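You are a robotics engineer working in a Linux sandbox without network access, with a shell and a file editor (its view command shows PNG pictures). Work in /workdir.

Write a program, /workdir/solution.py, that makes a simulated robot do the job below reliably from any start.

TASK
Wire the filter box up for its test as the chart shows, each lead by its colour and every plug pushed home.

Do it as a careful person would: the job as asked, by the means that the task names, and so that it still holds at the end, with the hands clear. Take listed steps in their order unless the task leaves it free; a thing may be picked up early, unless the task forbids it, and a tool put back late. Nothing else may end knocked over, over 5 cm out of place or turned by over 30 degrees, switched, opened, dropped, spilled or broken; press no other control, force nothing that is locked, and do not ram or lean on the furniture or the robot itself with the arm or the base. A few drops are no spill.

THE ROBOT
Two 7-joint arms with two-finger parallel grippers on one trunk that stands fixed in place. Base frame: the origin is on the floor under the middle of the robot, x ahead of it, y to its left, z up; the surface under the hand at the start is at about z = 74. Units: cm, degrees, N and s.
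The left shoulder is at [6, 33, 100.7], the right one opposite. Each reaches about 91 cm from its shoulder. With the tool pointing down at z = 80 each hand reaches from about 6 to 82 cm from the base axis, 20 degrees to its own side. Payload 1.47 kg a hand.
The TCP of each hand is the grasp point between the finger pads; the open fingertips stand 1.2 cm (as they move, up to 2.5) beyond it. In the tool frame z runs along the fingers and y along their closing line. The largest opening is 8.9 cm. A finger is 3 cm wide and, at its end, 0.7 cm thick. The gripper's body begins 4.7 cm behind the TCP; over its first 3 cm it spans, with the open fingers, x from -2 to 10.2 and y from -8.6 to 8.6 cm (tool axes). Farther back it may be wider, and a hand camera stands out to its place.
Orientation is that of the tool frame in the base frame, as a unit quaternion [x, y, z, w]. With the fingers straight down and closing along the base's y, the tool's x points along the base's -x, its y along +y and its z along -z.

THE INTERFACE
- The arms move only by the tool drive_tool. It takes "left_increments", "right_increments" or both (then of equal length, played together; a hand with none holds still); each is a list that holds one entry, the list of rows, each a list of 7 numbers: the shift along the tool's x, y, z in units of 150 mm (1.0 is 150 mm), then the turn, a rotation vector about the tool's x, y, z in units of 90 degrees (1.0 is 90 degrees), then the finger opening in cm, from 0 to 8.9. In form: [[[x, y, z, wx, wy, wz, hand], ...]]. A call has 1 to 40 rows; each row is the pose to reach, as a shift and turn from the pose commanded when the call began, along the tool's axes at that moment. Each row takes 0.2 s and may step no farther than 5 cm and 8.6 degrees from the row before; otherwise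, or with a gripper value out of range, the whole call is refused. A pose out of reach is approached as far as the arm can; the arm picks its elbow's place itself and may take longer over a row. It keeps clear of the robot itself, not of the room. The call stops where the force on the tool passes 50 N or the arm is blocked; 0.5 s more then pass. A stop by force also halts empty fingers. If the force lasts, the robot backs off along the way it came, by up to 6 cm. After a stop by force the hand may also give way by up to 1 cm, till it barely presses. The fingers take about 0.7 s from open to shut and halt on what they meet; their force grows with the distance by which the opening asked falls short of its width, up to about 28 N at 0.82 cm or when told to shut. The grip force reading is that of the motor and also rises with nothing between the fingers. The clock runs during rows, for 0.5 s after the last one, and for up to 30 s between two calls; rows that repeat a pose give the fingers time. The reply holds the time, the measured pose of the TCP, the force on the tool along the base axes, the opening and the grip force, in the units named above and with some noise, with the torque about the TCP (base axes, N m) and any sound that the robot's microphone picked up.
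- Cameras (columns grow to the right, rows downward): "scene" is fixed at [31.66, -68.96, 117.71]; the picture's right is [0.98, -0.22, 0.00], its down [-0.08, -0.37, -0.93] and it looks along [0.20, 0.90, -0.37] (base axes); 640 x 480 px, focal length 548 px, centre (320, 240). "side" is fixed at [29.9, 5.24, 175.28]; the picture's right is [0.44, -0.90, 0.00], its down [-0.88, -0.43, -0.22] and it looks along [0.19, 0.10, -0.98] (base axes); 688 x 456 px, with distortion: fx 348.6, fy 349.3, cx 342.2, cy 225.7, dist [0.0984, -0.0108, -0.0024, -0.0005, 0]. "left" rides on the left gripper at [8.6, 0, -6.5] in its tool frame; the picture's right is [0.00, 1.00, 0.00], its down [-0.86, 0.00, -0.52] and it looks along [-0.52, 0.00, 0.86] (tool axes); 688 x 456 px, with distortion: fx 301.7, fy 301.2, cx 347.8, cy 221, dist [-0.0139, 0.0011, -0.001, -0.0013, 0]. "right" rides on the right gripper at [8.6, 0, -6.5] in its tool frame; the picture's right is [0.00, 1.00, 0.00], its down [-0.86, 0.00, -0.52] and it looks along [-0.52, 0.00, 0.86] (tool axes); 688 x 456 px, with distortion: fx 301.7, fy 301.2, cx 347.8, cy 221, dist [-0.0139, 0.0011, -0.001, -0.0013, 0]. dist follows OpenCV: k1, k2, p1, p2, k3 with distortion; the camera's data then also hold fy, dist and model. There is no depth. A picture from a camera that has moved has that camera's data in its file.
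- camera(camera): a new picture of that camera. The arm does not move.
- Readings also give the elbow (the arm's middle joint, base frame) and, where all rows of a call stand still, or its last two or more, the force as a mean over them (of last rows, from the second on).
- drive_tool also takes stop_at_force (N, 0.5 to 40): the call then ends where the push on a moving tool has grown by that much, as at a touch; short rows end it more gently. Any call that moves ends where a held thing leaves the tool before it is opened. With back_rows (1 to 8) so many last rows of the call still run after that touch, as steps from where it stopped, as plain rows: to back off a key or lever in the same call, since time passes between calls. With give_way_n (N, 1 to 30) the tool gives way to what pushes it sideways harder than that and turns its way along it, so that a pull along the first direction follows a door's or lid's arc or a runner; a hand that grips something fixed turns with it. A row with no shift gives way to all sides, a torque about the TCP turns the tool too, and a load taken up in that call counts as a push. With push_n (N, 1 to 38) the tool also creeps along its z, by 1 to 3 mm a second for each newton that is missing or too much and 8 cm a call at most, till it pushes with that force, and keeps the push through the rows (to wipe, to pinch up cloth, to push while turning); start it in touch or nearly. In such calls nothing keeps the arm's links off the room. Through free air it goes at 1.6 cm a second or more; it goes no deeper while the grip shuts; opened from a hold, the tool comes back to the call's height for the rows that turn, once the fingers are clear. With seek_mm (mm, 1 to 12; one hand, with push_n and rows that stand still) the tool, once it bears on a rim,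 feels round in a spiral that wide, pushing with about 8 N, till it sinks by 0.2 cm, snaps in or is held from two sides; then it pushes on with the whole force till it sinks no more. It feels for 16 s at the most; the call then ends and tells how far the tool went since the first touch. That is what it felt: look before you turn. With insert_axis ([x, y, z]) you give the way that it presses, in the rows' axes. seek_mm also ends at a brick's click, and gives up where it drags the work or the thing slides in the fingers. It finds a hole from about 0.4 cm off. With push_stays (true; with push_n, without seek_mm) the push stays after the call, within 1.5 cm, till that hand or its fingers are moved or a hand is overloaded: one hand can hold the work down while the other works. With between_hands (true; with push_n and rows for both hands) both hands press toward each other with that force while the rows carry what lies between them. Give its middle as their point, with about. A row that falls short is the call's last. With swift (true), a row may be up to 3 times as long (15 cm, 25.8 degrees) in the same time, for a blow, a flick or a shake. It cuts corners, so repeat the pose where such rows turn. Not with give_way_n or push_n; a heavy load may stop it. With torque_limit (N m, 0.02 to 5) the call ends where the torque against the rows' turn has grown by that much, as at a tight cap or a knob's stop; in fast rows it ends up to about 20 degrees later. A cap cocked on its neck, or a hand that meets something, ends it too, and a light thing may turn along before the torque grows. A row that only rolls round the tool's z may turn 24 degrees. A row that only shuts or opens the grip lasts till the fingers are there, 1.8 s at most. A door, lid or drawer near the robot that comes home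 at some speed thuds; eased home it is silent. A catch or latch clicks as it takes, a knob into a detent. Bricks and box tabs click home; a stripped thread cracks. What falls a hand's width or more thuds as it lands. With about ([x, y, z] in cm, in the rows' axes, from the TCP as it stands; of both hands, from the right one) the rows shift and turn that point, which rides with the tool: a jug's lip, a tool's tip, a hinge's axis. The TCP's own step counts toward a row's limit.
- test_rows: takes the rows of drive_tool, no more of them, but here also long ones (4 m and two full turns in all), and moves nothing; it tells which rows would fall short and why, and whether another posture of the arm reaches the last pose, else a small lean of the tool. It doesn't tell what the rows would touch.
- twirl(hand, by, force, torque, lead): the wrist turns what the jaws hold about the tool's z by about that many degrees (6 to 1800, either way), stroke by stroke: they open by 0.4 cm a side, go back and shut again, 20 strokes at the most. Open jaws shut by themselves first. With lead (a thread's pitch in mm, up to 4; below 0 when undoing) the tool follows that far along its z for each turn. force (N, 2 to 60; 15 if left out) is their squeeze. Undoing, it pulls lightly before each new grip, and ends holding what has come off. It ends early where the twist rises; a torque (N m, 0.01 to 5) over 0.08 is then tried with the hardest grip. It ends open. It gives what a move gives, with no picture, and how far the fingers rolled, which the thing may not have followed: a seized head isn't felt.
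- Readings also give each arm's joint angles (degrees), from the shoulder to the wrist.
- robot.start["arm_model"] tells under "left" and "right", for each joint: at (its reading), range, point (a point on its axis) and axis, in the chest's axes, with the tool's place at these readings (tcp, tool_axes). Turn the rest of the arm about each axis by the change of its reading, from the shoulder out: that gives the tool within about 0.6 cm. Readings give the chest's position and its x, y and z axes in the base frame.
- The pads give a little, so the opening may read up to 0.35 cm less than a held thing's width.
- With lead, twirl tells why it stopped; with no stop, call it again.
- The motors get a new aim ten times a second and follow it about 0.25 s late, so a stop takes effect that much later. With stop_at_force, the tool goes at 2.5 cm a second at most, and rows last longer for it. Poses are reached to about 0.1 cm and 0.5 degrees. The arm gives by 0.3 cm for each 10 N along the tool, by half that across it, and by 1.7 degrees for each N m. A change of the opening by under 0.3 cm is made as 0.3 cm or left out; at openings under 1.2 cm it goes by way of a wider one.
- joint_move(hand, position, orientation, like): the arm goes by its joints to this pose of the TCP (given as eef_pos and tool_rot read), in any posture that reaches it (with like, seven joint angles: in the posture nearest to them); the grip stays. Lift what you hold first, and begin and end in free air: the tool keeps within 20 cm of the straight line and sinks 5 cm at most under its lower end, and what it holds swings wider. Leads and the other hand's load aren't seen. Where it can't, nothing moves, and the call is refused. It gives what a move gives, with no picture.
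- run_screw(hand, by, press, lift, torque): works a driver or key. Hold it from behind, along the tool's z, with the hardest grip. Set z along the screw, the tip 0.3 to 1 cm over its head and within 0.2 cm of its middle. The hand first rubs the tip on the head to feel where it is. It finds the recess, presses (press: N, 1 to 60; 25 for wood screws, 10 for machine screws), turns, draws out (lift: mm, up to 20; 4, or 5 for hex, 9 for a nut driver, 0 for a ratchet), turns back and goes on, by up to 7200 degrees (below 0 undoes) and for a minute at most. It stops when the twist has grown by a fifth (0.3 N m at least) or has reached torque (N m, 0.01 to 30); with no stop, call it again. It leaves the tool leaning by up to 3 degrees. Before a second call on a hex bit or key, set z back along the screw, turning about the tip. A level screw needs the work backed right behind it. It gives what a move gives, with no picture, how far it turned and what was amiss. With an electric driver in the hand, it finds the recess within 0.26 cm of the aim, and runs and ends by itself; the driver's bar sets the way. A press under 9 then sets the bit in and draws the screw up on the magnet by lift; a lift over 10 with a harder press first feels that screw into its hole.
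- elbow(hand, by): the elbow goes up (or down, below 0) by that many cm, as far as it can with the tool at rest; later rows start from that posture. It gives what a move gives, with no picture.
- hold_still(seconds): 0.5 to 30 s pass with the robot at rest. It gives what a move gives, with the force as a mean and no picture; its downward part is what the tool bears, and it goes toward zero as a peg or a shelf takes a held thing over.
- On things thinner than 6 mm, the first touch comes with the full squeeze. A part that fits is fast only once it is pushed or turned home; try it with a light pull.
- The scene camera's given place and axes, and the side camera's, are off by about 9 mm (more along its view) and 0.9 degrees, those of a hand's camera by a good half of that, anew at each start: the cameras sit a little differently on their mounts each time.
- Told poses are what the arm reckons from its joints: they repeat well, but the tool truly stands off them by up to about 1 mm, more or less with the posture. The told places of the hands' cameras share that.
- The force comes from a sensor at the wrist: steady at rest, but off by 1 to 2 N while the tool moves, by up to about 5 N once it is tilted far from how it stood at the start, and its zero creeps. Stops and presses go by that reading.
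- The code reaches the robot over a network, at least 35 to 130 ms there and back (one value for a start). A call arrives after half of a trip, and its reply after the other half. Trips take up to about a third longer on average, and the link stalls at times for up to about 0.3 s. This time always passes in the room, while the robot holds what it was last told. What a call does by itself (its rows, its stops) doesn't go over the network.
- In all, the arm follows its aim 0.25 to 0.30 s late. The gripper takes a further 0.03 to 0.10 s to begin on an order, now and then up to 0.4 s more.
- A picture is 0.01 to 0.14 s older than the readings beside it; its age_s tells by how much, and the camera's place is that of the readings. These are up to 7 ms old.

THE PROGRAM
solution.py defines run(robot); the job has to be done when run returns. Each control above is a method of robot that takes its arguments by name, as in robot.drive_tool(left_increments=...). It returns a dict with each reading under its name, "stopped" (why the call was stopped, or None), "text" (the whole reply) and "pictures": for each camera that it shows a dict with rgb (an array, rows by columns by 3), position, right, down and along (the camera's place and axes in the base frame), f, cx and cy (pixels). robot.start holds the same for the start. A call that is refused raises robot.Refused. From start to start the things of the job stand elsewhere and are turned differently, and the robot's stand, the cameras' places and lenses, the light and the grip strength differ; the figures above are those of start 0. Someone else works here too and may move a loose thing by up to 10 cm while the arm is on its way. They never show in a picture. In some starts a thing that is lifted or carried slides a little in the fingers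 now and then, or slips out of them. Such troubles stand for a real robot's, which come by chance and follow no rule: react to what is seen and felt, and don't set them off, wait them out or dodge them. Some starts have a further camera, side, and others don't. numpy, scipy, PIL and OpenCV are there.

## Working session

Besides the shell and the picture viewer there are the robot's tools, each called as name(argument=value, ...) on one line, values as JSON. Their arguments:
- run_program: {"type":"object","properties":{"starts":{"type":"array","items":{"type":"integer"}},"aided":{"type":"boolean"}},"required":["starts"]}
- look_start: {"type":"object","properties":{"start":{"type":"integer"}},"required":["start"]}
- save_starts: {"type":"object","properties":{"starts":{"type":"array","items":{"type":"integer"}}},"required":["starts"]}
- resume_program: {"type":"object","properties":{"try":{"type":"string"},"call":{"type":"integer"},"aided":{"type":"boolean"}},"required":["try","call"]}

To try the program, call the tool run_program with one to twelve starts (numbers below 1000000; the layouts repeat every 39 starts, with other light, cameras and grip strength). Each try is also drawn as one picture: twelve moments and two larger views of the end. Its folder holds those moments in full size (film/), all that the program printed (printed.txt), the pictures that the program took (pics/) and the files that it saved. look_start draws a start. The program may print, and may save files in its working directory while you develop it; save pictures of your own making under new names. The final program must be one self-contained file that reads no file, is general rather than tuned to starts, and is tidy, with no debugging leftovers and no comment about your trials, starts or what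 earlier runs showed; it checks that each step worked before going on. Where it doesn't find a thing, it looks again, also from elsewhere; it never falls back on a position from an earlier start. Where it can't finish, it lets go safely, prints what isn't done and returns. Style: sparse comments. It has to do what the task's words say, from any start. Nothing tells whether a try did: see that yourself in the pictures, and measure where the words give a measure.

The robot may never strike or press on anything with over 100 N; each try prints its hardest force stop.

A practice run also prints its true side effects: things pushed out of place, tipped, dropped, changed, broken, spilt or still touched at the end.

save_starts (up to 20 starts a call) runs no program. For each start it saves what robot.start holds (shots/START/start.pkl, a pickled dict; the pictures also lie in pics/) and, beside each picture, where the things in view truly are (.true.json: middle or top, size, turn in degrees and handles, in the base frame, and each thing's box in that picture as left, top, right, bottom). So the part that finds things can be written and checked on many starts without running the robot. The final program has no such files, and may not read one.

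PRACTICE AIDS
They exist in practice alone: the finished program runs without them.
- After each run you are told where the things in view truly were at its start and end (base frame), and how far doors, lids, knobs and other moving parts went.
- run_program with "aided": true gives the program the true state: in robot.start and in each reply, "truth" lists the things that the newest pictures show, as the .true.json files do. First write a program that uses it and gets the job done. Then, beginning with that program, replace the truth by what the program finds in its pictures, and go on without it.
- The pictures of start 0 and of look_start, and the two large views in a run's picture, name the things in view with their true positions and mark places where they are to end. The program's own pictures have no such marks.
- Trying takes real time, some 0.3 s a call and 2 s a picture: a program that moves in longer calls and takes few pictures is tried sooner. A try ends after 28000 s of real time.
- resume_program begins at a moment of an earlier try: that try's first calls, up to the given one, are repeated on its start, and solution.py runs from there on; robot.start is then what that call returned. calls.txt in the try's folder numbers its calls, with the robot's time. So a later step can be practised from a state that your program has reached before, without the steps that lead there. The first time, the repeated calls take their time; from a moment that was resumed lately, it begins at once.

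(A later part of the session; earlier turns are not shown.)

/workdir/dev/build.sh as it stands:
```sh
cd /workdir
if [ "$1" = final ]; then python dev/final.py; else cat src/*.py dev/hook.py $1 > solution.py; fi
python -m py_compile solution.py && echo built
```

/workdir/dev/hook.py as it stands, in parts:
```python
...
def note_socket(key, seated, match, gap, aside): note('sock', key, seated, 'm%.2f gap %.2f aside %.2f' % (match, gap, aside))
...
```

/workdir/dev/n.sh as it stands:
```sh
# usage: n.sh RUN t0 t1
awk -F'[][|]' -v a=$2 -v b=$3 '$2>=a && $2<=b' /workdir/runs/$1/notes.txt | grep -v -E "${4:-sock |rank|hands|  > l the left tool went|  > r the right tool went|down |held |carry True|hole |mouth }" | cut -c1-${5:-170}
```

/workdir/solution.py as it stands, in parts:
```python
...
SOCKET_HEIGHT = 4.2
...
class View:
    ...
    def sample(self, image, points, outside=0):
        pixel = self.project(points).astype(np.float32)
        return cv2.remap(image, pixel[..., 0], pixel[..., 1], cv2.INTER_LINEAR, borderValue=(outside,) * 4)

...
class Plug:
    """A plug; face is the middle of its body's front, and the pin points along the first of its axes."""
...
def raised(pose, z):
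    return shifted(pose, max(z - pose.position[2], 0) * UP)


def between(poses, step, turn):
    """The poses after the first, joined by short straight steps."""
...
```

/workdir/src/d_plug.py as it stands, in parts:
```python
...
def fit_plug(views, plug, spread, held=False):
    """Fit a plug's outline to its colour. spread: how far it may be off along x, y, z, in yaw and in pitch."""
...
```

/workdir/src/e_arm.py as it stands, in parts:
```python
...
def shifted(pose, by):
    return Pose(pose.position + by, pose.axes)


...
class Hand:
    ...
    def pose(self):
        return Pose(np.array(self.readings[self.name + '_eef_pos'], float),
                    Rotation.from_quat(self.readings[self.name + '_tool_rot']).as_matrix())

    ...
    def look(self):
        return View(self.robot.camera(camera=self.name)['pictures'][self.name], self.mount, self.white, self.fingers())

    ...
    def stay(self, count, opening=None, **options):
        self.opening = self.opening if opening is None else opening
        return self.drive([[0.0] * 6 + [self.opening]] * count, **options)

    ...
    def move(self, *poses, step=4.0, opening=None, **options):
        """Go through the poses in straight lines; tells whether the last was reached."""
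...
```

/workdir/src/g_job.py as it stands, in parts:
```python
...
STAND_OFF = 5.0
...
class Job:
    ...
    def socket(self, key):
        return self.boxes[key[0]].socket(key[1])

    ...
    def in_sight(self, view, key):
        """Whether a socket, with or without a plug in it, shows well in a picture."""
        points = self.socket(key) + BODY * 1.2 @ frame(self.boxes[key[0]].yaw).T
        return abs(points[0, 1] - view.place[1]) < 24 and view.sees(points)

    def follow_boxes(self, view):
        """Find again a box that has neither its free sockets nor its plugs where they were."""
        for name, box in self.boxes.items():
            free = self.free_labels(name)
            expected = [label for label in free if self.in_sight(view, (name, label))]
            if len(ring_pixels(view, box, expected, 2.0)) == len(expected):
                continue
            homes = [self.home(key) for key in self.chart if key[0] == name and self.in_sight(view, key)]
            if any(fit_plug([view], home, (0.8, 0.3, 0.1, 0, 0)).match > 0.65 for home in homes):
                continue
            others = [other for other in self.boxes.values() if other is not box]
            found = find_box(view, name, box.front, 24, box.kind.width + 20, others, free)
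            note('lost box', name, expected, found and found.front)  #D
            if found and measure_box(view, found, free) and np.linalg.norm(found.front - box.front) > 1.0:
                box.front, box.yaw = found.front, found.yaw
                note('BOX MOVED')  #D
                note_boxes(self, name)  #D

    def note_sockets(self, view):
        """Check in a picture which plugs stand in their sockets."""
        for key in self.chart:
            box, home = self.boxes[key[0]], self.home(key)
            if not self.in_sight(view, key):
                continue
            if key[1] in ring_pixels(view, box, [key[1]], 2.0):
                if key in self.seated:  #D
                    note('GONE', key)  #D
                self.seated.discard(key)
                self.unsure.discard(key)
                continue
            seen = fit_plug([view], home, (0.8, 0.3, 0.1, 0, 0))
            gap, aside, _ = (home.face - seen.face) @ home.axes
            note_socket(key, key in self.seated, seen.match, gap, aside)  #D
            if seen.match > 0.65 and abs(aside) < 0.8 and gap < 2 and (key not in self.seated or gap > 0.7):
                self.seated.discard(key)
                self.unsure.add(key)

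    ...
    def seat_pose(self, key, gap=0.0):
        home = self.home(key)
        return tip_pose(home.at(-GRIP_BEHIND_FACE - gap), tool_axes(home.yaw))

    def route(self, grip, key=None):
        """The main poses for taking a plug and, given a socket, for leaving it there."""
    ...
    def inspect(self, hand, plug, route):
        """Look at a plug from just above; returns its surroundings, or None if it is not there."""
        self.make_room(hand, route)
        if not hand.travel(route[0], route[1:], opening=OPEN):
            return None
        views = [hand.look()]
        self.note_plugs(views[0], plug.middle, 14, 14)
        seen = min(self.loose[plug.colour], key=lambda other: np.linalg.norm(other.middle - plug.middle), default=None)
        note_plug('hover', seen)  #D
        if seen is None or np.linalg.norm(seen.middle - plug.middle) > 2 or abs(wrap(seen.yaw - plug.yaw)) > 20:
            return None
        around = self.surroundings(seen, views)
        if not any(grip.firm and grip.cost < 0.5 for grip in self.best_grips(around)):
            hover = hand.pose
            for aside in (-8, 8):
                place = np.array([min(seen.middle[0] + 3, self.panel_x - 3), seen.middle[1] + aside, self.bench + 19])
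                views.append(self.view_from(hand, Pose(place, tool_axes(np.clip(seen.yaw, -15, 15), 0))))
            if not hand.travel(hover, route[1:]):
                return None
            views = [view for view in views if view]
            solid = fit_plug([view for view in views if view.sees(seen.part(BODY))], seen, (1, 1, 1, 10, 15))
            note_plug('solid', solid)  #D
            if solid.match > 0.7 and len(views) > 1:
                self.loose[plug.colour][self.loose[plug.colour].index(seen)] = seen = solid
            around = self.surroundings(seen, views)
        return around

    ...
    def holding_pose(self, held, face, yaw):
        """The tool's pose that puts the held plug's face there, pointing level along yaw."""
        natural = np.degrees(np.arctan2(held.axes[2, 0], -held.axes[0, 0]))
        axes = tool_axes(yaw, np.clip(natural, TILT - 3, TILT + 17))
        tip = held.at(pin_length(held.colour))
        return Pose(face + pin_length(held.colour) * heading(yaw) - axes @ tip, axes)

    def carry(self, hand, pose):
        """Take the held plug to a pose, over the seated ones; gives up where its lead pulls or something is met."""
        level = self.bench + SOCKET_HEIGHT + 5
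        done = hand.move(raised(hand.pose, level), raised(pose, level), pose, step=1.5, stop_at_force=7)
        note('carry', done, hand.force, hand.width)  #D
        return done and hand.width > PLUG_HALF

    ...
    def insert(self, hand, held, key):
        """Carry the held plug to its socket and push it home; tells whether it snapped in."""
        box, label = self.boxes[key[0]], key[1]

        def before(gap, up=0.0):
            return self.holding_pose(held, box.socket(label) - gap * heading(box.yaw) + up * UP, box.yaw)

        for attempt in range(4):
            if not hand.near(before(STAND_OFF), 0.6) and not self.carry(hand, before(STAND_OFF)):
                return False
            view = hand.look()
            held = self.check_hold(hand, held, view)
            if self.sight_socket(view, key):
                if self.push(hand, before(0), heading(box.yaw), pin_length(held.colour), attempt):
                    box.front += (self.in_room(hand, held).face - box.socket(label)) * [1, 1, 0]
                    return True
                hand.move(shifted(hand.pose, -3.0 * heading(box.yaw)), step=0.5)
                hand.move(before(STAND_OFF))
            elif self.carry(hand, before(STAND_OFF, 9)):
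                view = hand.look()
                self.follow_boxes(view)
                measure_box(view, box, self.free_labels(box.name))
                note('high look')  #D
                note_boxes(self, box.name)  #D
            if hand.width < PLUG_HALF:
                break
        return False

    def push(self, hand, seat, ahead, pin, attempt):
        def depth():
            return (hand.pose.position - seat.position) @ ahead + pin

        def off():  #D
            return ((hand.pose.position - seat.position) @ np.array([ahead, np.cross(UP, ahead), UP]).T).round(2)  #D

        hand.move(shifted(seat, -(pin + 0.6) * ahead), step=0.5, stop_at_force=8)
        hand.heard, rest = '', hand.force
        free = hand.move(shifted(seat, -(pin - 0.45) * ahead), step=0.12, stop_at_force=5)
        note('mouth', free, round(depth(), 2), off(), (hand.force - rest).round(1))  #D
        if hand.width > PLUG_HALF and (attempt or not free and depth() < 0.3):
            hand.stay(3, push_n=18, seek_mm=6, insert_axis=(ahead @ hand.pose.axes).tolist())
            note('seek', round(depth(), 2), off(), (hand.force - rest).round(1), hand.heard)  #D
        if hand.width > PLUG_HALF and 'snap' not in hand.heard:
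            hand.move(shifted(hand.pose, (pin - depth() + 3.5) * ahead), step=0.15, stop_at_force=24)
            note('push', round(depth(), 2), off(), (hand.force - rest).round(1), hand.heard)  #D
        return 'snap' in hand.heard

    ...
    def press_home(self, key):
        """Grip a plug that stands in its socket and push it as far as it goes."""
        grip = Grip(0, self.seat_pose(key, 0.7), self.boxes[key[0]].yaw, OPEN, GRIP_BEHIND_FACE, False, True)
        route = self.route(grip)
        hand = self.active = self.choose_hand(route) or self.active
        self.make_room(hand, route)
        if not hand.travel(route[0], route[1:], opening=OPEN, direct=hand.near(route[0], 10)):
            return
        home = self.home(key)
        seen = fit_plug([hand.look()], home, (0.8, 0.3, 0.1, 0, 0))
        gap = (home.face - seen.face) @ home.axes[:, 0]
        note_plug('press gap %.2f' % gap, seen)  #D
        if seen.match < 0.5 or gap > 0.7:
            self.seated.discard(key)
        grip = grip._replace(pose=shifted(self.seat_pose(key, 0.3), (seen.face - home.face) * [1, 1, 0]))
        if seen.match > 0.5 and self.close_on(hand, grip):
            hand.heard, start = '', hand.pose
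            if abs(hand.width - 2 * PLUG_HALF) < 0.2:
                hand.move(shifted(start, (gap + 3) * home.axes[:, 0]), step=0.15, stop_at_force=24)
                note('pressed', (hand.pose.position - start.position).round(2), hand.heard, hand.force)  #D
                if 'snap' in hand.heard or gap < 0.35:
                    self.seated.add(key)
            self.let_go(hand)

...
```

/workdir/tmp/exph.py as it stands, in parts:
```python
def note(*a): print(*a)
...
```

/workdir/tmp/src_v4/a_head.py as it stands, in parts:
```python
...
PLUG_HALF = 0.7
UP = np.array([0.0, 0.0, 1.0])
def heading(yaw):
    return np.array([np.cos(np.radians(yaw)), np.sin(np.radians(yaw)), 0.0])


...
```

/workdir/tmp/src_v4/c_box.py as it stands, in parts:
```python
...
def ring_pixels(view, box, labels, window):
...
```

View /workdir/tmp/m.png

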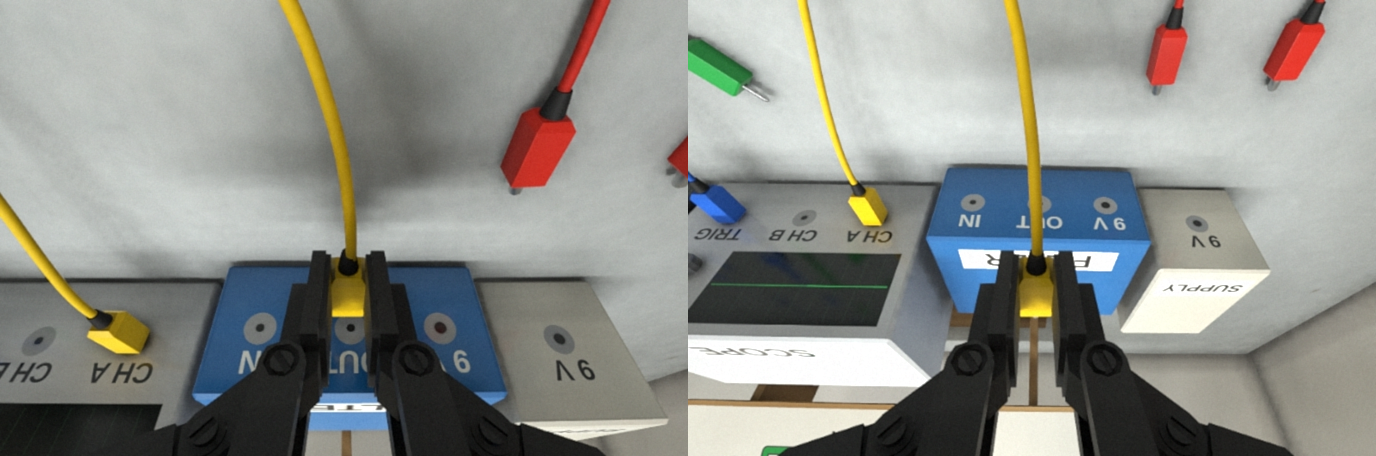

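```bash
cd /workdir && python - <<'EOF'
def sub(path, a, b):
    s = open(path).read(); assert s.count(a) == 1, (path, a, s.count(a)); open(path, 'w').write(s.replace(a, b))
f = 'src/g_job.py'
sub(f, "    def follow_boxes(self, view):", "    def follow_boxes(self, view, carried=None):")
sub(f, """            homes = [self.home(key) for key in self.chart if key[0] == name and self.in_sight(view, key)]
            if any(fit_plug([view], home, (0.8, 0.3, 0.1, 0, 0)).match > 0.65 for home in homes):
                continue
""", """            keys = [key for key in self.chart if key[0] == name and key != carried and self.in_sight(view, key)]
            if any(seen.match > 0.65 and abs(gap) < 1 for seen, gap in (self.sight_seat(view, key) for key in keys)):
                continue
""")
sub(f, """    def follow_boxes(""", """    def sight_seat(self, view, key):
        \"\"\"The plug in a socket as a picture shows it, and how far it is from home.\"\"\"
        home = self.home(key)
        seen = fit_plug([view], home, (0.8, 0.3, 0.1, 0, 0))
        gap, aside, _ = (home.face - seen.face) @ home.axes
        seen.match *= abs(aside) < 0.8
        return seen, gap

    def follow_boxes(""")
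sub(f, """            box, home = self.boxes[key[0]], self.home(key)
            if not self.in_sight(view, key):
                continue
            if key[1] in ring_pixels(view, box, [key[1]], 2.0):""", """            if not self.in_sight(view, key):
                continue
            if ring_pixels(view, self.boxes[key[0]], [key[1]], 2.0):""")
sub(f, """            seen = fit_plug([view], home, (0.8, 0.3, 0.1, 0, 0))
            gap, aside, _ = (home.face - seen.face) @ home.axes
            note_socket(key, key in self.seated, seen.match, gap, aside)  #D
            if seen.match > 0.65 and abs(aside) < 0.8 and gap < 2 and (key not in self.seated or gap > 0.7):
""", """            seen, gap = self.sight_seat(view, key)
            note_socket(key, key in self.seated, seen.match, gap, seen.face[1] - self.socket(key)[1])  #D
            if seen.match > 0.65 and gap < 2 and (key not in self.seated or gap > 0.7):
""")
sub(f, """        home = self.home(key)
        seen = fit_plug([hand.look()], home, (0.8, 0.3, 0.1, 0, 0))
        gap = (home.face - seen.face) @ home.axes[:, 0]
        note_plug""", """        seen, gap = self.sight_seat(hand.look(), key)
        note_plug""")
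sub(f, "(seen.face - home.face) * [1, 1, 0]))", "(seen.face - self.socket(key)) * [1, 1, 0]))")
sub(f, "hand.move(shifted(start, (gap + 3) * home.axes[:, 0]), step", "hand.move(shifted(start, (gap + 3) * heading(grip.yaw)), step")
sub(f, """        def before(gap, up=0.0):
            return self.holding_pose(held, box.socket(label) - gap * heading(box.yaw) + up * UP, box.yaw)
""", """        def before(gap):
            return self.holding_pose(held, box.socket(label) - gap * heading(box.yaw), box.yaw)
""")
sub(f, """            elif self.carry(hand, before(STAND_OFF, 9)):
                view = hand.look()
                self.follow_boxes(view)
""", """            elif self.carry(hand, shifted(before(STAND_OFF), [0, 3.5 * hand.side * (-1) ** (attempt + 1), 9])):
                view = hand.look()
                self.follow_boxes(view, key)
""")
sub(f, """        if hand.width > PLUG_HALF and (attempt or not free and depth() < 0.3):
            hand.stay(3, push_n=18, seek_mm=6, insert_axis=(ahead @ hand.pose.axes).tolist())
            note('seek', round(depth(), 2), off(), (hand.force - rest).round(1), hand.heard)  #D
        if hand.width > PLUG_HALF and 'snap' not in hand.heard:
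            hand.move(shifted(hand.pose, (pin - depth() + 3.5) * ahead), step=0.15, stop_at_force=24)
            note('push', round(depth(), 2), off(), (hand.force - rest).round(1), hand.heard)  #D
        return""", """        on_rim = attempt or not free and depth() < 0.3
        for feeling in (True, False) if on_rim else (False, True):
            if hand.width < PLUG_HALF or 'snap' in hand.heard:
                break
            if feeling:
                hand.stay(3, push_n=18, seek_mm=6, insert_axis=(ahead @ hand.pose.axes).tolist())
            else:
                hand.move(shifted(hand.pose, (pin - depth() + 3.5) * ahead), step=0.15, stop_at_force=24)
            note('seek' if feeling else 'push', round(depth(), 2), off(), (hand.force - rest).round(1), hand.heard)  #D
        return""")
sub(f, "        hand.heard, rest = '', hand.force\n", "        hand.heard = ''\n        rest = hand.force  #D\n")
EOF
bash dev/build.sh; grep -h -E "\] (push|seek) " runs/026_*/notes.txt | awk '{print $2, $3}' | sort | awk '{a[$1]=a[$1]" "$2} END{for(k in a) print k, a[k]}' | cut -c1-600
```

```text
built
seek  0.8 0.87 1.04 1.08 1.11 1.13 1.14 1.14 1.17 1.31 1.32 1.34 1.35 1.4 1.42 1.49 1.5 1.55 1.58 1.9 3.48
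push  0.93 1.09 1.11 1.15 1.18 1.18 1.19 1.19 1.19 1.2 1.21 1.27 1.27 1.29 1.29 1.29 1.29 1.33 1.33 1.34 1.35 1.36 1.37 1.38 1.38 1.4 1.4 1.43 1.44 1.45 1.45 1.46 1.47 1.47 1.48 1.49 1.49 1.5 1.5 1.5 1.52 1.52 1.53 1.54 1.54 1.54 1.55 1.56 1.56 1.57 1.58 1.59 1.59 1.61 1.61 1.61 1.61 1.61 1.61 1.63 1.63 1.64 1.64 1.66 1.66 1.68 1.7 1.71 1.97 2.02
```

run_program(starts=[780,786,790,794,781,782,783,784,787,788])

```text
start 780: the program ran to its end; ended at 496 s after 276 calls; force stops 0; side effects: none; picture: runs/028_start780/film.png
truly, at the start (base frame, cm): red lead middle [44.4, 28.3, 74.3]; red plug middle [54.9, 35.5, 74.7], turned -72.0 degrees; red plug middle [57.1, 28.6, 74.7], turned -72.0 degrees; yellow lead middle [40.6, 13.1, 74.3]; yellow plug middle [51.0, 20.8, 74.7], turned -70.0 degrees; yellow plug middle [53.5, 14.1, 74.7], turned -70.0 degrees; green lead middle [39.4, 0.6, 74.3]; green plug middle [51.7, 4.2, 74.7], turned -90.0 degrees; green plug middle [51.7, -3.0, 74.7], turned -90.0 degrees; blue lead middle [32.0, -18.0, 74.2]; blue plug middle [41.3, -9.1, 74.7], turned -63.0 degrees; blue plug middle [44.7, -15.5, 74.7], turned -63.0 degrees; signal generator middle [67.5, -12.5, 78.7], turned -90.0 degrees; oscilloscope middle [67.6, 6.0, 80.7], turned -90.0 degrees; power unit middle [66.3, 37.5, 78.2], turned -82.0 degrees; filter box middle [68.0, 24.0, 77.7], turned -90.0 degrees
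truly, at the end (base frame, cm): red lead middle [48.1, 31.1, 76.1]; red plug middle [59.1, 36.5, 78.2], turned -82.0 degrees; red plug middle [60.7, 28.9, 78.2], turned -90.0 degrees; yellow lead middle [48.9, 17.7, 75.9]; yellow plug middle [60.9, 24.1, 78.2], turned -90.0 degrees; yellow plug middle [60.8, 11.5, 78.2], turned -90.0 degrees; green lead middle [50.7, 5.4, 76.4]; green plug middle [60.9, 19.3, 78.2], turned -90.0 degrees; green plug middle [60.9, -8.4, 78.2], turned -91.0 degrees; blue lead middle [49.1, -7.7, 76.0]; blue plug middle [60.9, 0.3, 78.2], turned -90.0 degrees; blue plug middle [60.8, -15.5, 78.2], turned -90.0 degrees; power unit middle [66.4, 37.5, 78.2], turned -82.0 degrees; signal generator middle [67.6, -12.5, 78.7], turned -90.0 degrees; filter box middle [68.1, 24.1, 77.7], turned -90.0 degrees; oscilloscope middle [67.6, 6.0, 80.7], turned -90.0 degrees
END {'==': 8, 'drag ': 1, 'press gap': 7, 'regrip': 1, 'seek': 3}

start 786: the program ran to its end; ended at 467 s after 262 calls; force stops 0; side effects: none; picture: runs/028_start786/film.png
truly, at the start (base frame, cm): red lead middle [33.6, 24.2, 74.3]; red plug middle [45.3, 29.1, 74.7], turned -84.0 degrees; red plug middle [46.0, 21.9, 74.7], turned -84.0 degrees; yellow lead middle [34.8, 4.9, 74.3]; yellow plug middle [47.2, 8.7, 74.7], turned -90.0 degrees; yellow plug middle [47.2, 1.5, 74.7], turned -90.0 degrees; green lead middle [36.5, -9.1, 74.3]; green plug middle [47.9, -3.2, 74.7], turned -79.0 degrees; green plug middle [49.4, -10.2, 74.7], turned -79.0 degrees; blue lead middle [27.7, -22.1, 74.2]; blue plug middle [40.1, -18.5, 74.7], turned -90.0 degrees; blue plug middle [40.1, -25.7, 74.7], turned -90.0 degrees; power unit middle [63.0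, 26.5, 78.2], turned -90.0 degrees; signal generator middle [62.5, -22.5, 78.7], turned -90.0 degrees; filter box middle [63.0, 14.0, 77.7], turned -90.0 degrees; oscilloscope middle [62.5, -4.0, 80.7], turned -90.0 degrees
truly, at the end (base frame, cm): red lead middle [43.7, 22.3, 76.1]; red plug middle [55.6, 26.5, 78.2], turned -90.0 degrees; red plug middle [55.7, 18.8, 78.2], turned -90.0 degrees; yellow lead middle [43.9, 7.6, 75.9]; yellow plug middle [55.9, 14.0, 78.2], turned -90.0 degrees; yellow plug middle [55.9, 1.6, 78.2], turned -90.0 degrees; green lead middle [45.8, -4.6, 76.2]; green plug middle [55.9, 9.2, 78.2], turned -90.0 degrees; green plug middle [55.9, -18.5, 78.2], turned -91.0 degrees; blue lead middle [44.0, -17.7, 76.1]; blue plug middle [55.8, -9.6, 78.2], turned -90.0 degrees; blue plug middle [55.9, -25.5, 78.2], turned -90.0 degrees; signal generator middle [62.6, -22.5, 78.7], turned -90.0 degrees; filter box middle [63.1, 14.0, 77.7], turned -90.0 degrees; oscilloscope middle [62.6, -4.0, 80.7], turned -90.0 degrees; power unit middle [63.0, 26.5, 78.2], turned -90.0 degrees
END {'==': 8, 'press gap': 7, 'seek': 4}

start 790: the program ran to its end; ended at 471 s after 264 calls; force stops 0; side effects: none; picture: runs/028_start790/film.png
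truly, at the start (base frame, cm): red lead middle [48.4, 22.1, 74.3]; red plug middle [61.0, 23.8, 74.7], turned -99.0 degrees; red plug middle [59.9, 16.7, 74.7], turned -99.0 degrees; yellow lead middle [45.8, 1.6, 74.3]; yellow plug middle [56.9, 8.2, 74.7], turned -75.0 degrees; yellow plug middle [58.7, 1.2, 74.7], turned -75.0 degrees; green lead middle [41.3, -10.3, 74.3]; green plug middle [54.2, -9.8, 74.7], turned -104.0 degrees; green plug middle [52.4, -16.8, 74.7], turned -104.0 degrees; blue lead middle [41.6, -25.4, 74.3]; blue plug middle [54.4, -23.9, 74.7], turned -99.0 degrees; blue plug middle [53.3, -31.0, 74.7], turned -99.0 degrees; filter box middle [73.0, 9.0, 77.7], turned -90.0 degrees; power unit middle [73.0, 21.5, 78.2], turned -90.0 degrees; oscilloscope middle [72.5, -9.0, 80.7], turned -90.0 degrees; signal generator middle [72.5, -27.5, 78.7], turned -90.0 degrees
truly, at the end (base frame, cm): red lead middle [53.7, 17.3, 76.1]; red plug middle [65.6, 21.5, 78.2], turned -90.0 degrees; red plug middle [65.7, 13.8, 78.2], turned -90.0 degrees; yellow lead middle [53.9, 2.6, 76.0]; yellow plug middle [65.9, 9.0, 78.2], turned -89.0 degrees; yellow plug middle [65.9, -3.4, 78.2], turned -91.0 degrees; green lead middle [55.7, -9.7, 76.5]; green plug middle [65.9, 4.2, 78.2], turned -90.0 degrees; green plug middle [65.9, -23.5, 78.2], turned -90.0 degrees; blue lead middle [54.1, -22.6, 76.0]; blue plug middle [65.9, -14.6, 78.2], turned -90.0 degrees; blue plug middle [65.9, -30.5, 78.2], turned -90.0 degrees; signal generator middle [72.6, -27.5, 78.7], turned -90.0 degrees; filter box middle [73.1, 9.0, 77.7], turned -90.0 degrees; oscilloscope middle [72.6, -9.0, 80.7], turned -90.0 degrees; power unit middle [73.0, 21.5, 78.2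], turned -90.0 degrees
END {'==': 8, 'press gap': 7, 'seek': 3}

start 794: the program ran to its end; ended at 497 s after 266 calls; force stops 0; side effects: none; picture: runs/028_start794/film.png
truly, at the start (base frame, cm): red lead middle [44.9, 35.8, 74.3]; red plug middle [56.6, 40.6, 74.7], turned -84.0 degrees; red plug middle [57.3, 33.5, 74.7], turned -84.0 degrees; yellow lead middle [48.0, 17.7, 74.3]; yellow plug middle [60.6, 20.4, 74.7], turned -94.0 degrees; yellow plug middle [60.0, 13.2, 74.7], turned -94.0 degrees; green lead middle [48.0, 4.8, 74.3]; green plug middle [60.6, 7.7, 74.7], turned -93.0 degrees; green plug middle [60.2, 0.5, 74.7], turned -93.0 degrees; blue lead middle [40.1, -16.1, 74.3]; blue plug middle [47.5, -5.6, 74.7], turned -51.0 degrees; blue plug middle [52.0, -11.2, 74.7], turned -51.0 degrees; signal generator middle [72.5, -12.5, 78.7], turned -90.0 degrees; oscilloscope middle [72.6, 6.0, 80.7], turned -90.0 degrees; filter box middle [73.0, 24.0, 77.7], turned -90.0 degrees; power unit middle [73.0, 36.5, 78.2], turned -90.0 degrees
truly, at the end (base frame, cm): red lead middle [53.8, 32.3, 76.1]; red plug middle [65.7, 36.5, 78.2], turned -90.0 degrees; red plug middle [65.7, 28.8, 78.2], turned -90.0 degrees; yellow lead middle [53.9, 18.0, 76.0]; yellow plug middle [65.9, 24.0, 78.2], turned -90.0 degrees; yellow plug middle [65.9, 11.5, 78.2], turned -90.0 degrees; green lead middle [55.7, 5.2, 76.4]; green plug middle [65.9, 19.2, 78.2], turned -90.0 degrees; green plug middle [65.9, -8.5, 78.2], turned -91.0 degrees; blue lead middle [54.1, -7.7, 76.0]; blue plug middle [65.9, 0.4, 78.2], turned -90.0 degrees; blue plug middle [65.9, -15.5, 78.2], turned -90.0 degrees; signal generator middle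 [72.6, -12.5, 78.7], turned -90.0 degrees; filter box middle [73.1, 24.0, 77.7], turned -90.0 degrees; oscilloscope middle [72.6, 6.0, 80.7], turned -90.0 degrees; power unit middle [73.1, 36.5, 78.2], turned -90.0 degrees
END {'==': 8, 'drag ': 1, 'press gap': 7, 'regrip': 1}

start 781: the program ran to its end; ended at 518 s after 292 calls; force stops 0; side effects: none; picture: runs/028_start781/film.png
truly, at the start (base frame, cm): red lead middle [44.2, 27.0, 74.3]; red plug middle [56.5, 30.2, 74.7], turned -92.0 degrees; red plug middle [56.2, 23.0, 74.7], turned -92.0 degrees; yellow lead middle [43.5, 17.0, 74.3]; yellow plug middle [56.1, 19.5, 74.7], turned -95.0 degrees; yellow plug middle [55.5, 12.3, 74.7], turned -95.0 degrees; green lead middle [36.0, -3.0, 74.3]; green plug middle [45.7, 5.6, 74.7], turned -64.0 degrees; green plug middle [48.7, -0.9, 74.7], turned -67.0 degrees; blue lead middle [37.2, -12.5, 74.4]; blue plug middle [49.8, -15.5, 74.7], turned -120.0 degrees; blue plug middle [46.1, -21.7, 74.7], turned -120.0 degrees; power unit middle [68.0, 31.5, 78.2], turned -90.0 degrees; filter box middle [68.0, 19.0, 77.7], turned -90.0 degrees; oscilloscope middle [67.6, 1.0, 80.7], turned -90.0 degrees
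truly, at the end (base frame, cm): red lead middle [48.8, 27.3, 76.1]; red plug middle [60.7, 31.5, 78.2], turned -90.0 degrees; red plug middle [60.7, 23.8, 78.2], turned -90.0 degrees; yellow lead middle [48.9, 12.6, 76.0]; yellow plug middle [60.9, 19.0, 78.2], turned -90.0 degrees; yellow plug middle [60.8, 6.6, 78.2], turned -90.0 degrees; green lead middle [50.7, 0.3, 76.5]; green plug middle [60.9, 14.2, 78.2], turned -90.0 degrees; green plug middle [60.9, -13.5, 78.2], turned -90.0 degrees; blue lead middle [49.1, -12.4, 76.0]; blue plug middle [60.8, -4.6, 78.2], turned -90.0 degrees; blue plug middle [60.9, -20.5, 78.2], turned -90.0 degrees; signal generator middle [67.6, -17.5, 78.7], turned -90.0 degrees; filter box middle [68.1, 19.0, 77.7], turned -90.0 degrees; oscilloscope middle [67.6, 1.0, 80.7], turned -90.0 degrees; power unit middle [68.1, 31.5, 78.2], turned -90.0 degrees
END {'==': 8, 'drag ': 1, 'press gap': 7, 'regrip': 1, 'seek': 2}

start 782: the program ran to its end; ended at 459 s after 259 calls; force stops 0; side effects: none; picture: runs/028_start782/film.png
truly, at the start (base frame, cm): red lead middle [34.4, 35.1, 74.3]; red plug middle [43.1, 44.3, 74.7], turned -60.0 degrees; red plug middle [46.6, 38.0, 74.7], turned -60.0 degrees; yellow lead middle [26.6, 23.7, 74.3]; yellow plug middle [39.0, 25.2, 74.7], turned -95.0 degrees; yellow plug middle [38.8, 20.5, 74.7], turned -96.0 degrees; green lead middle [31.7, -2.5, 74.4]; green plug middle [42.6, 4.5, 74.7], turned -73.0 degrees; green plug middle [44.6, -2.3, 74.7], turned -75.0 degrees; blue lead middle [33.4, -10.0, 74.4]; blue plug middle [45.8, -9.0, 74.7], turned -100.0 degrees; blue plug middle [45.4, -15.4, 74.7], turned -101.0 degrees; oscilloscope middle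 [57.6, 6.0, 80.7], turned -90.0 degrees; signal generator middle [57.5, -12.5, 78.7], turned -90.0 degrees; power unit middle [58.0, 36.5, 78.2], turned -90.0 degrees; filter box middle [58.0, 24.0, 77.7], turned -90.0 degrees
truly, at the end (base frame, cm): red lead middle [38.7, 32.3, 76.2]; red plug middle [50.6, 36.5, 78.3], turned -90.0 degrees; red plug middle [50.7, 28.9, 78.2], turned -90.0 degrees; yellow lead middle [38.9, 17.5, 75.9]; yellow plug middle [50.9, 24.1, 78.2], turned -90.0 degrees; yellow plug middle [50.8, 11.6, 78.2], turned -90.0 degrees; green lead middle [40.7, 5.4, 76.4]; green plug middle [50.8, 19.3, 78.2], turned -90.0 degrees; green plug middle [50.9, -8.5, 78.2], turned -90.0 degrees; blue lead middle [39.1, -7.4, 76.0]; blue plug middle [50.8, 0.4, 78.2], turned -90.0 degrees; blue plug middle [50.9, -15.5, 78.2], turned -90.0 degrees; signal generator middle [57.6, -12.5, 78.7], turned -90.0 degrees; filter box middle [58.1, 24.0, 77.7], turned -90.0 degrees; oscilloscope middle [57.6, 6.0, 80.7], turned -90.0 degrees; power unit middle [58.0, 36.5, 78.2], turned -90.0 degrees
END {'==': 8, 'press gap': 7, 'seek': 6}

start 783: the program ran to its end; ended at 493 s after 279 calls; force stops 0; side effects: none; picture: runs/028_start783/film.png
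truly, at the start (base frame, cm): red lead middle [32.2, 21.9, 74.3]; red plug middle [44.4, 18.5, 74.7], turned -122.0 degrees; red plug middle [40.6, 12.4, 74.7], turned -122.0 degrees; yellow lead middle [33.7, -6.3, 74.3]; yellow plug middle [45.0, -0.3, 74.7], turned -77.0 degrees; yellow plug middle [46.6, -7.3, 74.7], turned -77.0 degrees; green lead middle [31.2, -16.5, 74.3]; green plug middle [44.1, -14.9, 74.7], turned -99.0 degrees; green plug middle [42.7, -22.0, 74.7], turned -101.0 degrees; blue lead middle [30.4, -30.0, 74.3]; blue plug middle [43.1, -27.5, 74.7], turned -95.0 degrees; blue plug middle [42.4, -34.7, 74.7], turned -95.0 degrees; filter box middle [58.0, 4.0, 77.7], turned -90.0 degrees; power unit middle [57.2, 18.5, 78.2], turned -79.0 degrees; oscilloscope middle [57.5, -14.0, 80.7], turned -90.0 degrees; signal generator middle [56.7, -33.5, 78.7], turned -91.0 degrees
truly, at the end (base frame, cm): red lead middle [38.5, 11.6, 76.1]; red plug middle [50.0, 17.1, 78.2], turned -80.0 degrees; red plug middle [50.7, 8.8, 78.2], turned -90.0 degrees; yellow lead middle [38.9, -2.4, 76.0]; yellow plug middle [50.9, 4.0, 78.2], turned -90.0 degrees; yellow plug middle [50.8, -8.4, 78.2], turned -90.0 degrees; green lead middle [40.6, -14.8, 76.5]; green plug middle [50.9, -0.8, 78.2], turned -90.0 degrees; green plug middle [50.3, -29.2, 78.2], turned -91.0 degrees; blue lead middle [38.8, -27.8, 75.9]; blue plug middle [50.8, -19.6, 78.2], turned -90.0 degrees; blue plug middle [50.2, -36.2, 78.2], turned -92.0 degrees; signal generator middle [57.0, -33.4, 78.7], turned -91.0 degrees; filter box middle [58.1, 4.0, 77.7], turned -90.0 degrees; oscilloscope middle [57.6, -14.0, 80.7], turned -90.0 degrees; power unit middle [57.3, 18.5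, 78.2], turned -80.0 degrees
END {'==': 8, 'drag ': 1, 'press gap': 7, 'regrip': 1, 'seek': 2}

start 784: the program ran to its end; ended at 522 s after 286 calls; force stops 0; side effects: none; picture: runs/028_start784/film.png
truly, at the start (base frame, cm): red lead middle [25.5, 11.8, 74.4]; red plug middle [38.5, 11.1, 74.7], turned -110.0 degrees; red plug middle [35.4, 4.5, 74.7], turned -106.0 degrees; yellow lead middle [33.5, 5.7, 74.3]; yellow plug middle [46.4, 6.8, 74.7], turned -101.0 degrees; yellow plug middle [45.0, -0.3, 74.7], turned -101.0 degrees; green lead middle [29.0, -12.4, 74.3]; green plug middle [39.9, -5.4, 74.7], turned -74.0 degrees; green plug middle [41.9, -12.3, 74.7], turned -74.0 degrees; blue lead middle [26.8, -22.6, 74.3]; blue plug middle [39.7, -21.3, 74.7], turned -101.0 degrees; blue plug middle [38.3, -28.4, 74.7], turned -101.0 degrees; power unit middle [58.0, 21.5, 78.2], turned -90.0 degrees; filter box middle [58.0, 9.0, 77.7], turned -90.0 degrees; signal generator middle [57.5, -27.5, 78.7], turned -90.0 degrees; oscilloscope middle [57.5, -9.0, 80.7], turned -90.0 degrees
truly, at the end (base frame, cm): red lead middle [42.8, 23.6, 76.0]; red plug middle [50.6, 21.5, 78.2], turned -90.0 degrees; red plug middle [50.7, 13.8, 78.2], turned -91.0 degrees; yellow lead middle [38.9, 3.0, 76.0]; yellow plug middle [50.9, 9.0, 78.2], turned -90.0 degrees; yellow plug middle [50.9, -3.4, 78.2], turned -90.0 degrees; green lead middle [40.7, -9.6, 76.5]; green plug middle [50.9, 4.2, 78.2], turned -90.0 degrees; green plug middle [50.8, -23.5, 78.2], turned -90.0 degrees; blue lead middle [39.0, -22.4, 76.0]; blue plug middle [50.9, -14.6, 78.2], turned -90.0 degrees; blue plug middle [50.8, -30.5, 78.2], turned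 -90.0 degrees; signal generator middle [57.6, -27.5, 78.7], turned -90.0 degrees; filter box middle [58.1, 9.0, 77.7], turned -90.0 degrees; oscilloscope middle [57.6, -9.0, 80.7], turned -90.0 degrees; power unit middle [58.1, 21.5, 78.2], turned -90.0 degrees
END {'==': 8, 'drag ': 1, 'press gap': 7, 'no hole': 1, 'regrip': 1, 'seek': 2}

start 787: the program ran to its end; ended at 493 s after 277 calls; force stops 0; side effects: none; picture: runs/028_start787/film.png
truly, at the start (base frame, cm): red lead middle [35.3, 20.3, 74.3]; red plug middle [48.0, 20.0, 74.7], turned -108.0 degrees; red plug middle [45.8, 13.1, 74.7], turned -108.0 degrees; yellow lead middle [34.9, 6.8, 74.3]; yellow plug middle [47.5, 4.2, 74.7], turned -118.0 degrees; yellow plug middle [44.1, -2.2, 74.7], turned -118.0 degrees; green lead middle [33.7, -14.0, 74.4]; green plug middle [44.9, -8.0, 74.7], turned -78.0 degrees; green plug middle [46.6, -14.9, 74.7], turned -78.0 degrees; blue lead middle [30.7, -18.4, 74.4]; blue plug middle [43.6, -22.0, 74.7], turned -119.0 degrees; blue plug middle [39.0, -27.5, 74.7], turned -119.0 degrees; power unit middle [63.0, 21.5, 78.2], turned -90.0 degrees; filter box middle [63.0, 9.0, 77.7], turned -90.0 degrees; signal generator middle [62.5, -27.5, 78.7], turned -90.0 degrees; oscilloscope middle [62.5, -9.0, 80.7], turned -90.0 degrees
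truly, at the end (base frame, cm): red lead middle [43.7, 17.3, 76.1]; red plug middle [55.6, 21.5, 78.2], turned -90.0 degrees; red plug middle [55.7, 13.8, 78.2], turned -90.0 degrees; yellow lead middle [43.9, 2.6, 76.0]; yellow plug middle [55.9, 9.0, 78.2], turned -90.0 degrees; yellow plug middle [55.9, -3.4, 78.2], turned -90.0 degrees; green lead middle [45.7, -9.7, 76.5]; green plug middle [55.9, 4.2, 78.2], turned -90.0 degrees; green plug middle [55.9, -23.5, 78.2], turned -90.0 degrees; blue lead middle [44.0, -22.4, 76.0]; blue plug middle [55.8, -14.6, 78.2], turned -90.0 degrees; blue plug middle [55.8, -30.5, 78.2], turned -90.0 degrees; signal generator middle [62.6, -27.5, 78.7], turned -90.0 degrees; filter box middle [63.1, 9.0, 77.7], turned -90.0 degrees; oscilloscope middle [62.6, -9.0, 80.7], turned -90.0 degrees; power unit middle [63.0, 21.5, 78.2], turned -90.0 degrees
END {'==': 8, 'drag ': 1, 'part ': 1, 'press gap': 7, 'regrip': 1}

start 788: the program ran to its end; ended at 454 s after 258 calls; force stops 0; side effects: none; picture: runs/028_start788/film.png
truly, at the start (base frame, cm): red lead middle [33.8, 11.8, 74.4]; red plug middle [46.1, 16.9, 74.7], turned -80.0 degrees; red plug middle [45.4, 10.3, 74.7], turned -76.0 degrees; yellow lead middle [38.5, 2.3, 74.4]; yellow plug middle [51.3, 0.6, 74.7], turned -114.0 degrees; yellow plug middle [48.4, -6.0, 74.7], turned -115.0 degrees; green lead middle [37.8, -19.3, 74.3]; green plug middle [50.7, -18.5, 74.7], turned -103.0 degrees; green plug middle [49.1, -25.5, 74.7], turned -103.0 degrees; blue lead middle [32.5, -38.5, 74.3]; blue plug middle [44.0, -32.6, 74.7], turned -79.0 degrees; blue plug middle [45.4, -39.7, 74.7], turned -79.0 degrees; signal generator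 middle [62.5, -32.5, 78.7], turned -90.0 degrees; power unit middle [62.0, 17.4, 78.2], turned -87.0 degrees; oscilloscope middle [62.5, -14.0, 80.7], turned -90.0 degrees; filter box middle [63.0, 4.0, 77.7], turned -90.0 degrees
truly, at the end (base frame, cm): red lead middle [43.6, 10.6, 76.1]; red plug middle [54.7, 17.0, 78.2], turned -87.0 degrees; red plug middle [55.7, 8.8, 78.2], turned -90.0 degrees; yellow lead middle [44.2, -0.1, 76.1]; yellow plug middle [55.9, 4.0, 78.2], turned -90.0 degrees; yellow plug middle [55.9, -8.4, 78.2], turned -90.0 degrees; green lead middle [45.8, -14.6, 76.2]; green plug middle [55.9, -0.8, 78.2], turned -90.0 degrees; green plug middle [55.9, -28.5, 78.2], turned -90.0 degrees; blue lead middle [44.0, -27.7, 76.0]; blue plug middle [55.8, -19.6, 78.2], turned -90.0 degrees; blue plug middle [55.9, -35.5, 78.2], turned -90.0 degrees; signal generator middle [62.6, -32.5, 78.7], turned -90.0 degrees; filter box middle [63.1, 4.0, 77.7], turned -90.0 degrees; power unit middle [62.1, 17.4, 78.2], turned -87.0 degrees; oscilloscope middle [62.6, -14.0, 80.7], turned -90.0 degrees
END {'==': 8, 'press gap': 7, 'seek': 1}
```

View /workdir/runs/028_start784/film.png

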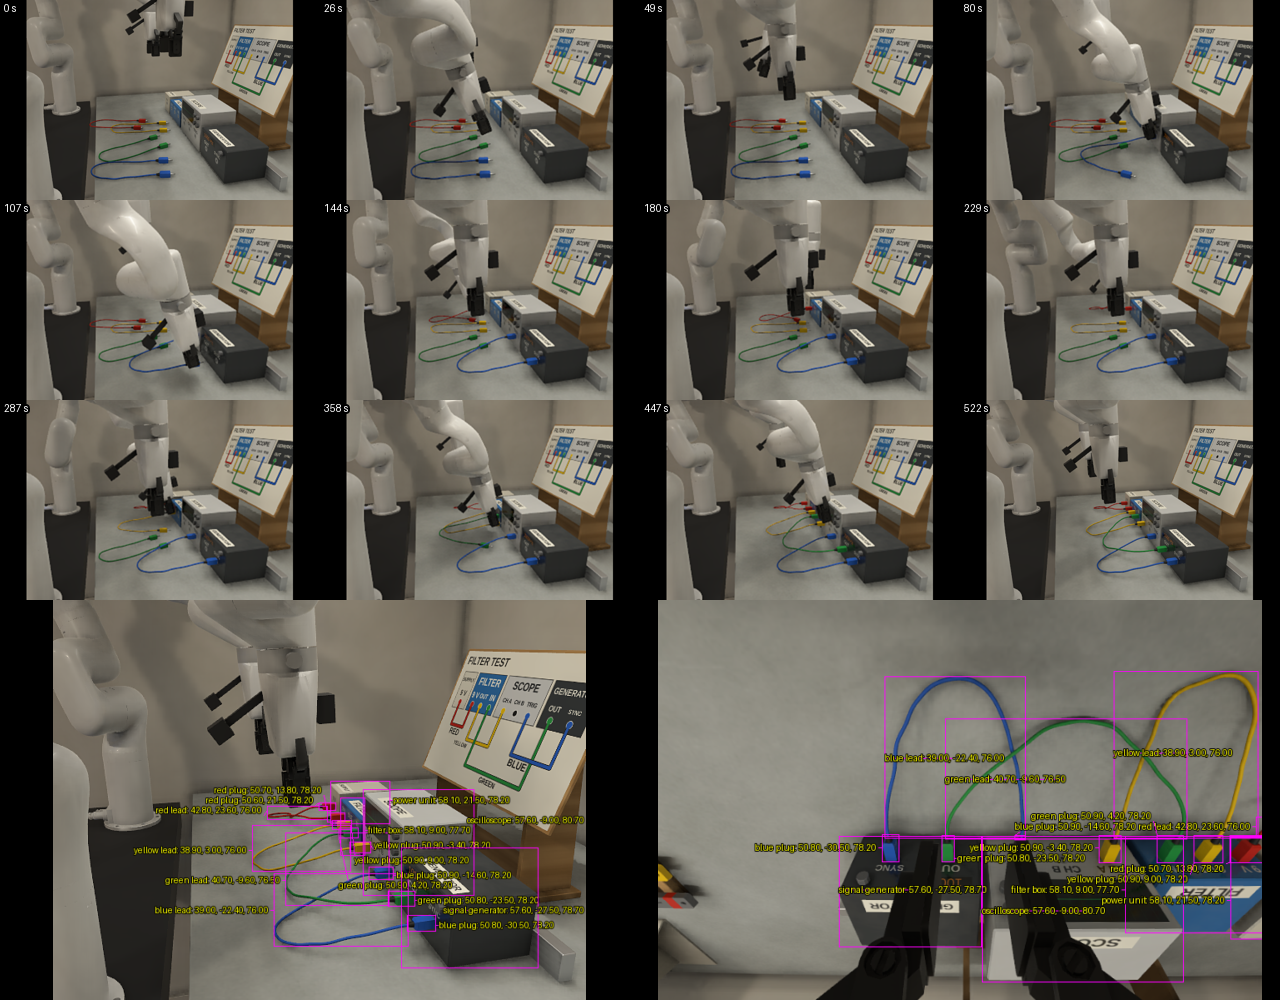

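```bash
cd /workdir && bash dev/n.sh 028_start784 0 400 "sock |rank|hands|  > l the left tool went|  > r the right tool went|down |held |carry True|mouth |travel|loose|hover|box |found" 150 | head -70
```

```text
[32|13] cal 68 [0.39 0.92 1.9 ] {'left': array([ 0.76,  0.24, -0.72, -0.1 ,  0.15, -0.36]), 'right': array([-0.47, -0.46,  0.89, -0.64,  0.1 , -0.24])
[39|14] chart {('generator', 'SYNC'): 'blue', ('generator', 'OUT'): 'green', ('scope', 'TRIG'): 'blue', ('scope', 'CH A'): 'yellow', ('filter', 'IN'):
[51|18] cross [25.3  7.3] red 1.00 60 yellow 0.00 116
[51|18] crossed ('filter', '9V') ('filter', 'OUT') False
[51|18] == ('scope', 'TRIG') blue [ 40.9 -21.6  74.7] -11 right ('scope', 'TRIG')
[56|19] grip c0.0 turn 0 open 2.8 behind 1.9 screened 0 firm 1
[63|20] shut w1.41 [-1.85  0.02  2.87] [ 40.93 -21.59  74.61] y-10 p-1.0 m0.84 
[71|21] hole -0.16 0.01 score 0.95
[80|21] push 1.59 [ 0.19 -0.   -0.1 ] [-1.5 -0.5 -0.4] heard: snap
[89|22] == ('generator', 'SYNC') blue [ 39.6 -29.4  74.7] -37 right ('generator', 'SYNC')
[93|23] grip c0.0 turn 0 open 2.8 behind 1.9 screened 0 firm 1
[99|24] shut w1.41 [-1.82 -0.03  3.01] [ 39.67 -29.4   74.59] y-35 p-0.8 m0.83 
[106|25] hole -0.17 -0.01 score 0.94
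[115|25] push 1.49 [ 0.09  0.01 -0.1 ] [ 0.1  0.  -4. ] heard: snap
[123|26] == ('filter', '9V') red [36.9  4.  74.7] -16 left ('filter', '9V')
[127|27] grip c0.2 turn 0 open 2.4 behind 2.3 screened 0 firm 1
[134|28] shut w1.41 [-2.24 -0.09  2.98] [36.77  4.03 74.66] y-16 p-1.9 m0.72 
[144|29] hole 0.00 0.02 score 0.89
[153|29] seek 1.16 [ 0.16 -0.02  0.16] [-1.4  0.2  0.5] heard: snap
[162|30] == ('supply', '9V') red [45.5  9.6 74.7] -55 left ('supply', '9V')
[192|33] solid [45.57  9.59 74.63] y-55 p-4.3 m0.78 
[192|33] grip c1.9 turn -24 open 3.5 behind 1.0 screened 0 firm 0
[204|33] drag [-1.3  7.8  0.2] 0.2 [-0.1 -0.3 -0.3]
[206|34] regrip 1.6 0.0 [43.94 16.67 74.69] y-72 p0.0 m0.60 
[209|35] shut w1.41 [-2.15 -0.01  3.09] [44.   16.4  74.66] y-72 p-1.2 m0.75 
[216|36] no hole
[221|37] high look
[226|38] hole -0.05 0.01 score 0.89
[235|38] seek 1.22 [ 0.22 -0.08  0.09] [-0.3 -1.1 -0.9] heard: snap
[250|39] == ('filter', 'OUT') yellow [47.6  6.5 74.7] -13 left ('filter', 'OUT')
[266|42] solid [47.66  6.52 74.5 ] y-11 p-2.6 m0.89 
[266|42] grip c0.0 turn 0 open 2.8 behind 1.9 screened 0 firm 1
[273|43] shut w1.41 [-1.82 -0.1   3.  ] [47.63  6.49 74.6 ] y-11 p-1.4 m0.77 
[278|44] hole -0.03 0.11 score 0.96
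[287|44] push 1.52 [ 0.12 -0.09 -0.11] [-1.4 -1.8 -2.3] heard: snap
[296|45] == ('filter', 'IN') green [41.1 -5.  74.7] 16 left ('filter', 'IN')
[301|46] grip c0.0 turn 0 open 2.8 behind 1.9 screened 0 firm 1
[308|47] shut w1.41 [-1.82 -0.03  3.  ] [41.08 -5.1  74.6 ] y16 p-1.3 m0.85 
[317|48] hole -0.06 0.05 score 0.92
[325|48] push 1.49 [ 0.09 -0.05 -0.07] [-2.9  0.4 -0.2] heard: snap
[335|49] == ('scope', 'CH A') yellow [46.2 -0.5 74.7] -12 right ('scope', 'CH A')
[343|50] grip c0.0 turn 0 open 2.8 behind 1.9 screened 0 firm 1
[350|51] shut w1.41 [-1.85  0.01  2.88] [46.31 -0.5  74.65] y-11 p-1.5 m0.77 
[355|52] hole -0.18 -0.02 score 0.96
[364|52] push 1.53 [ 0.13  0.04 -0.08] [-1.1  0.  -0.4] heard: snap
[373|53] == ('generator', 'OUT') green [ 43.5 -13.   74.7] -32 right ('generator', 'OUT')
[385|56] solid [ 43.46 -13.05  74.56] y-31 p-2.3 m0.89 
[385|56] grip c0.0 turn 0 open 2.8 behind 1.9 screened 0 firm 1
[392|57] shut w1.41 [-1.85 -0.    2.9 ] [ 43.5  -13.04  74.59] y-31 p-0.9 m0.73 
```

```bash
cd /workdir && cp solution.py tmp/sol_028.py && cat > dev/faults.py <<'EOF'


# ---- injected faults (development only)
import random as _rnd
_F = {'carries': 0, 'connects': 0, 'grips': 0}
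_carry0, _connect0, _close0, _run1 = Job.carry, Job.connect, Job.close_on, run
def _carry1(self, hand, pose):
    _F['carries'] += 1
    if _F['carries'] in _F['drop'] and hand.width > 0.7:
        level = self.bench + SOCKET_HEIGHT + 5
        path = between([hand.pose, raised(hand.pose, level), raised(pose, level), pose], 1.5, 7.0)
        hand.move(*path[:_F['rng'].randint(3, len(path))], step=1.6, stop_at_force=7)
        hand.stay(4, opening=2.6); hand.stay(3, opening=0.0)
        note('FAULT drop', hand.pose.position, hand.width)
        return False
    return _carry0(self, hand, pose)
def _connect1(self, plug, key):
    _F['connects'] += 1; rng = _F['rng']
    if _F['connects'] == _F['plug']:
        by = rng.uniform(3, 10) * heading(rng.uniform(90, 270)); k = self.loose[plug.colour].index(plug)
        self.loose[plug.colour] = [Plug(p.colour, p.face + by, p.axes, p.match) for p in self.loose[plug.colour]]
        plug = self.loose[plug.colour][k]
        note('FAULT plug', by)
    if key[0] in ('supply', 'generator') and _F['box'] and not any(k[0] == key[0] for k in self.seated) and rng.random() < 0.6:
        _F['box'] = False; box = self.boxes[key[0]]
        by = rng.uniform(2, 8) * heading(rng.uniform(0, 100) * (-1 if key[0] == 'supply' else 1))
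        box.front = box.front + by; box.yaw += rng.uniform(-10, 10)
        note('FAULT box', key[0], by)
    return _connect0(self, plug, key)
def _close1(self, hand, grip, side=None):
    _F['grips'] += 1; rng = _F['rng']
    if _F['grips'] == _F['grip'] and side is not None:
        by = rng.uniform(1, 4) * heading(rng.uniform(70, 290)); grip = grip._replace(pose=shifted(grip.pose, by))
        note('FAULT grip', by)
    return _close0(self, hand, grip, side)
Job.carry, Job.connect, Job.close_on = _carry1, _connect1, _close1
def run(robot):
    rng = _F['rng'] = _rnd.Random(int(np.asarray(robot.start['pictures']['scene']['rgb'], float).sum()))
    _F.update(drop=rng.sample(range(1, 10), 2), plug=rng.randint(1, 9), grip=rng.randint(1, 9), box=True)
    _run1(robot)
EOF
python - <<'EOF'
def sub(path, a, b):
    s = open(path).read(); assert s.count(a) == 1, (path, a, s.count(a)); open(path, 'w').write(s.replace(a, b))
sub('/workdir/src/g_job.py', """        views = [hand.look()]
        self.note_plugs""", """        views = [hand.look()]
        self.follow_boxes(views[0])
        self.note_plugs""")
EOF
bash dev/build.sh dev/faults.py
```

```text
built
```

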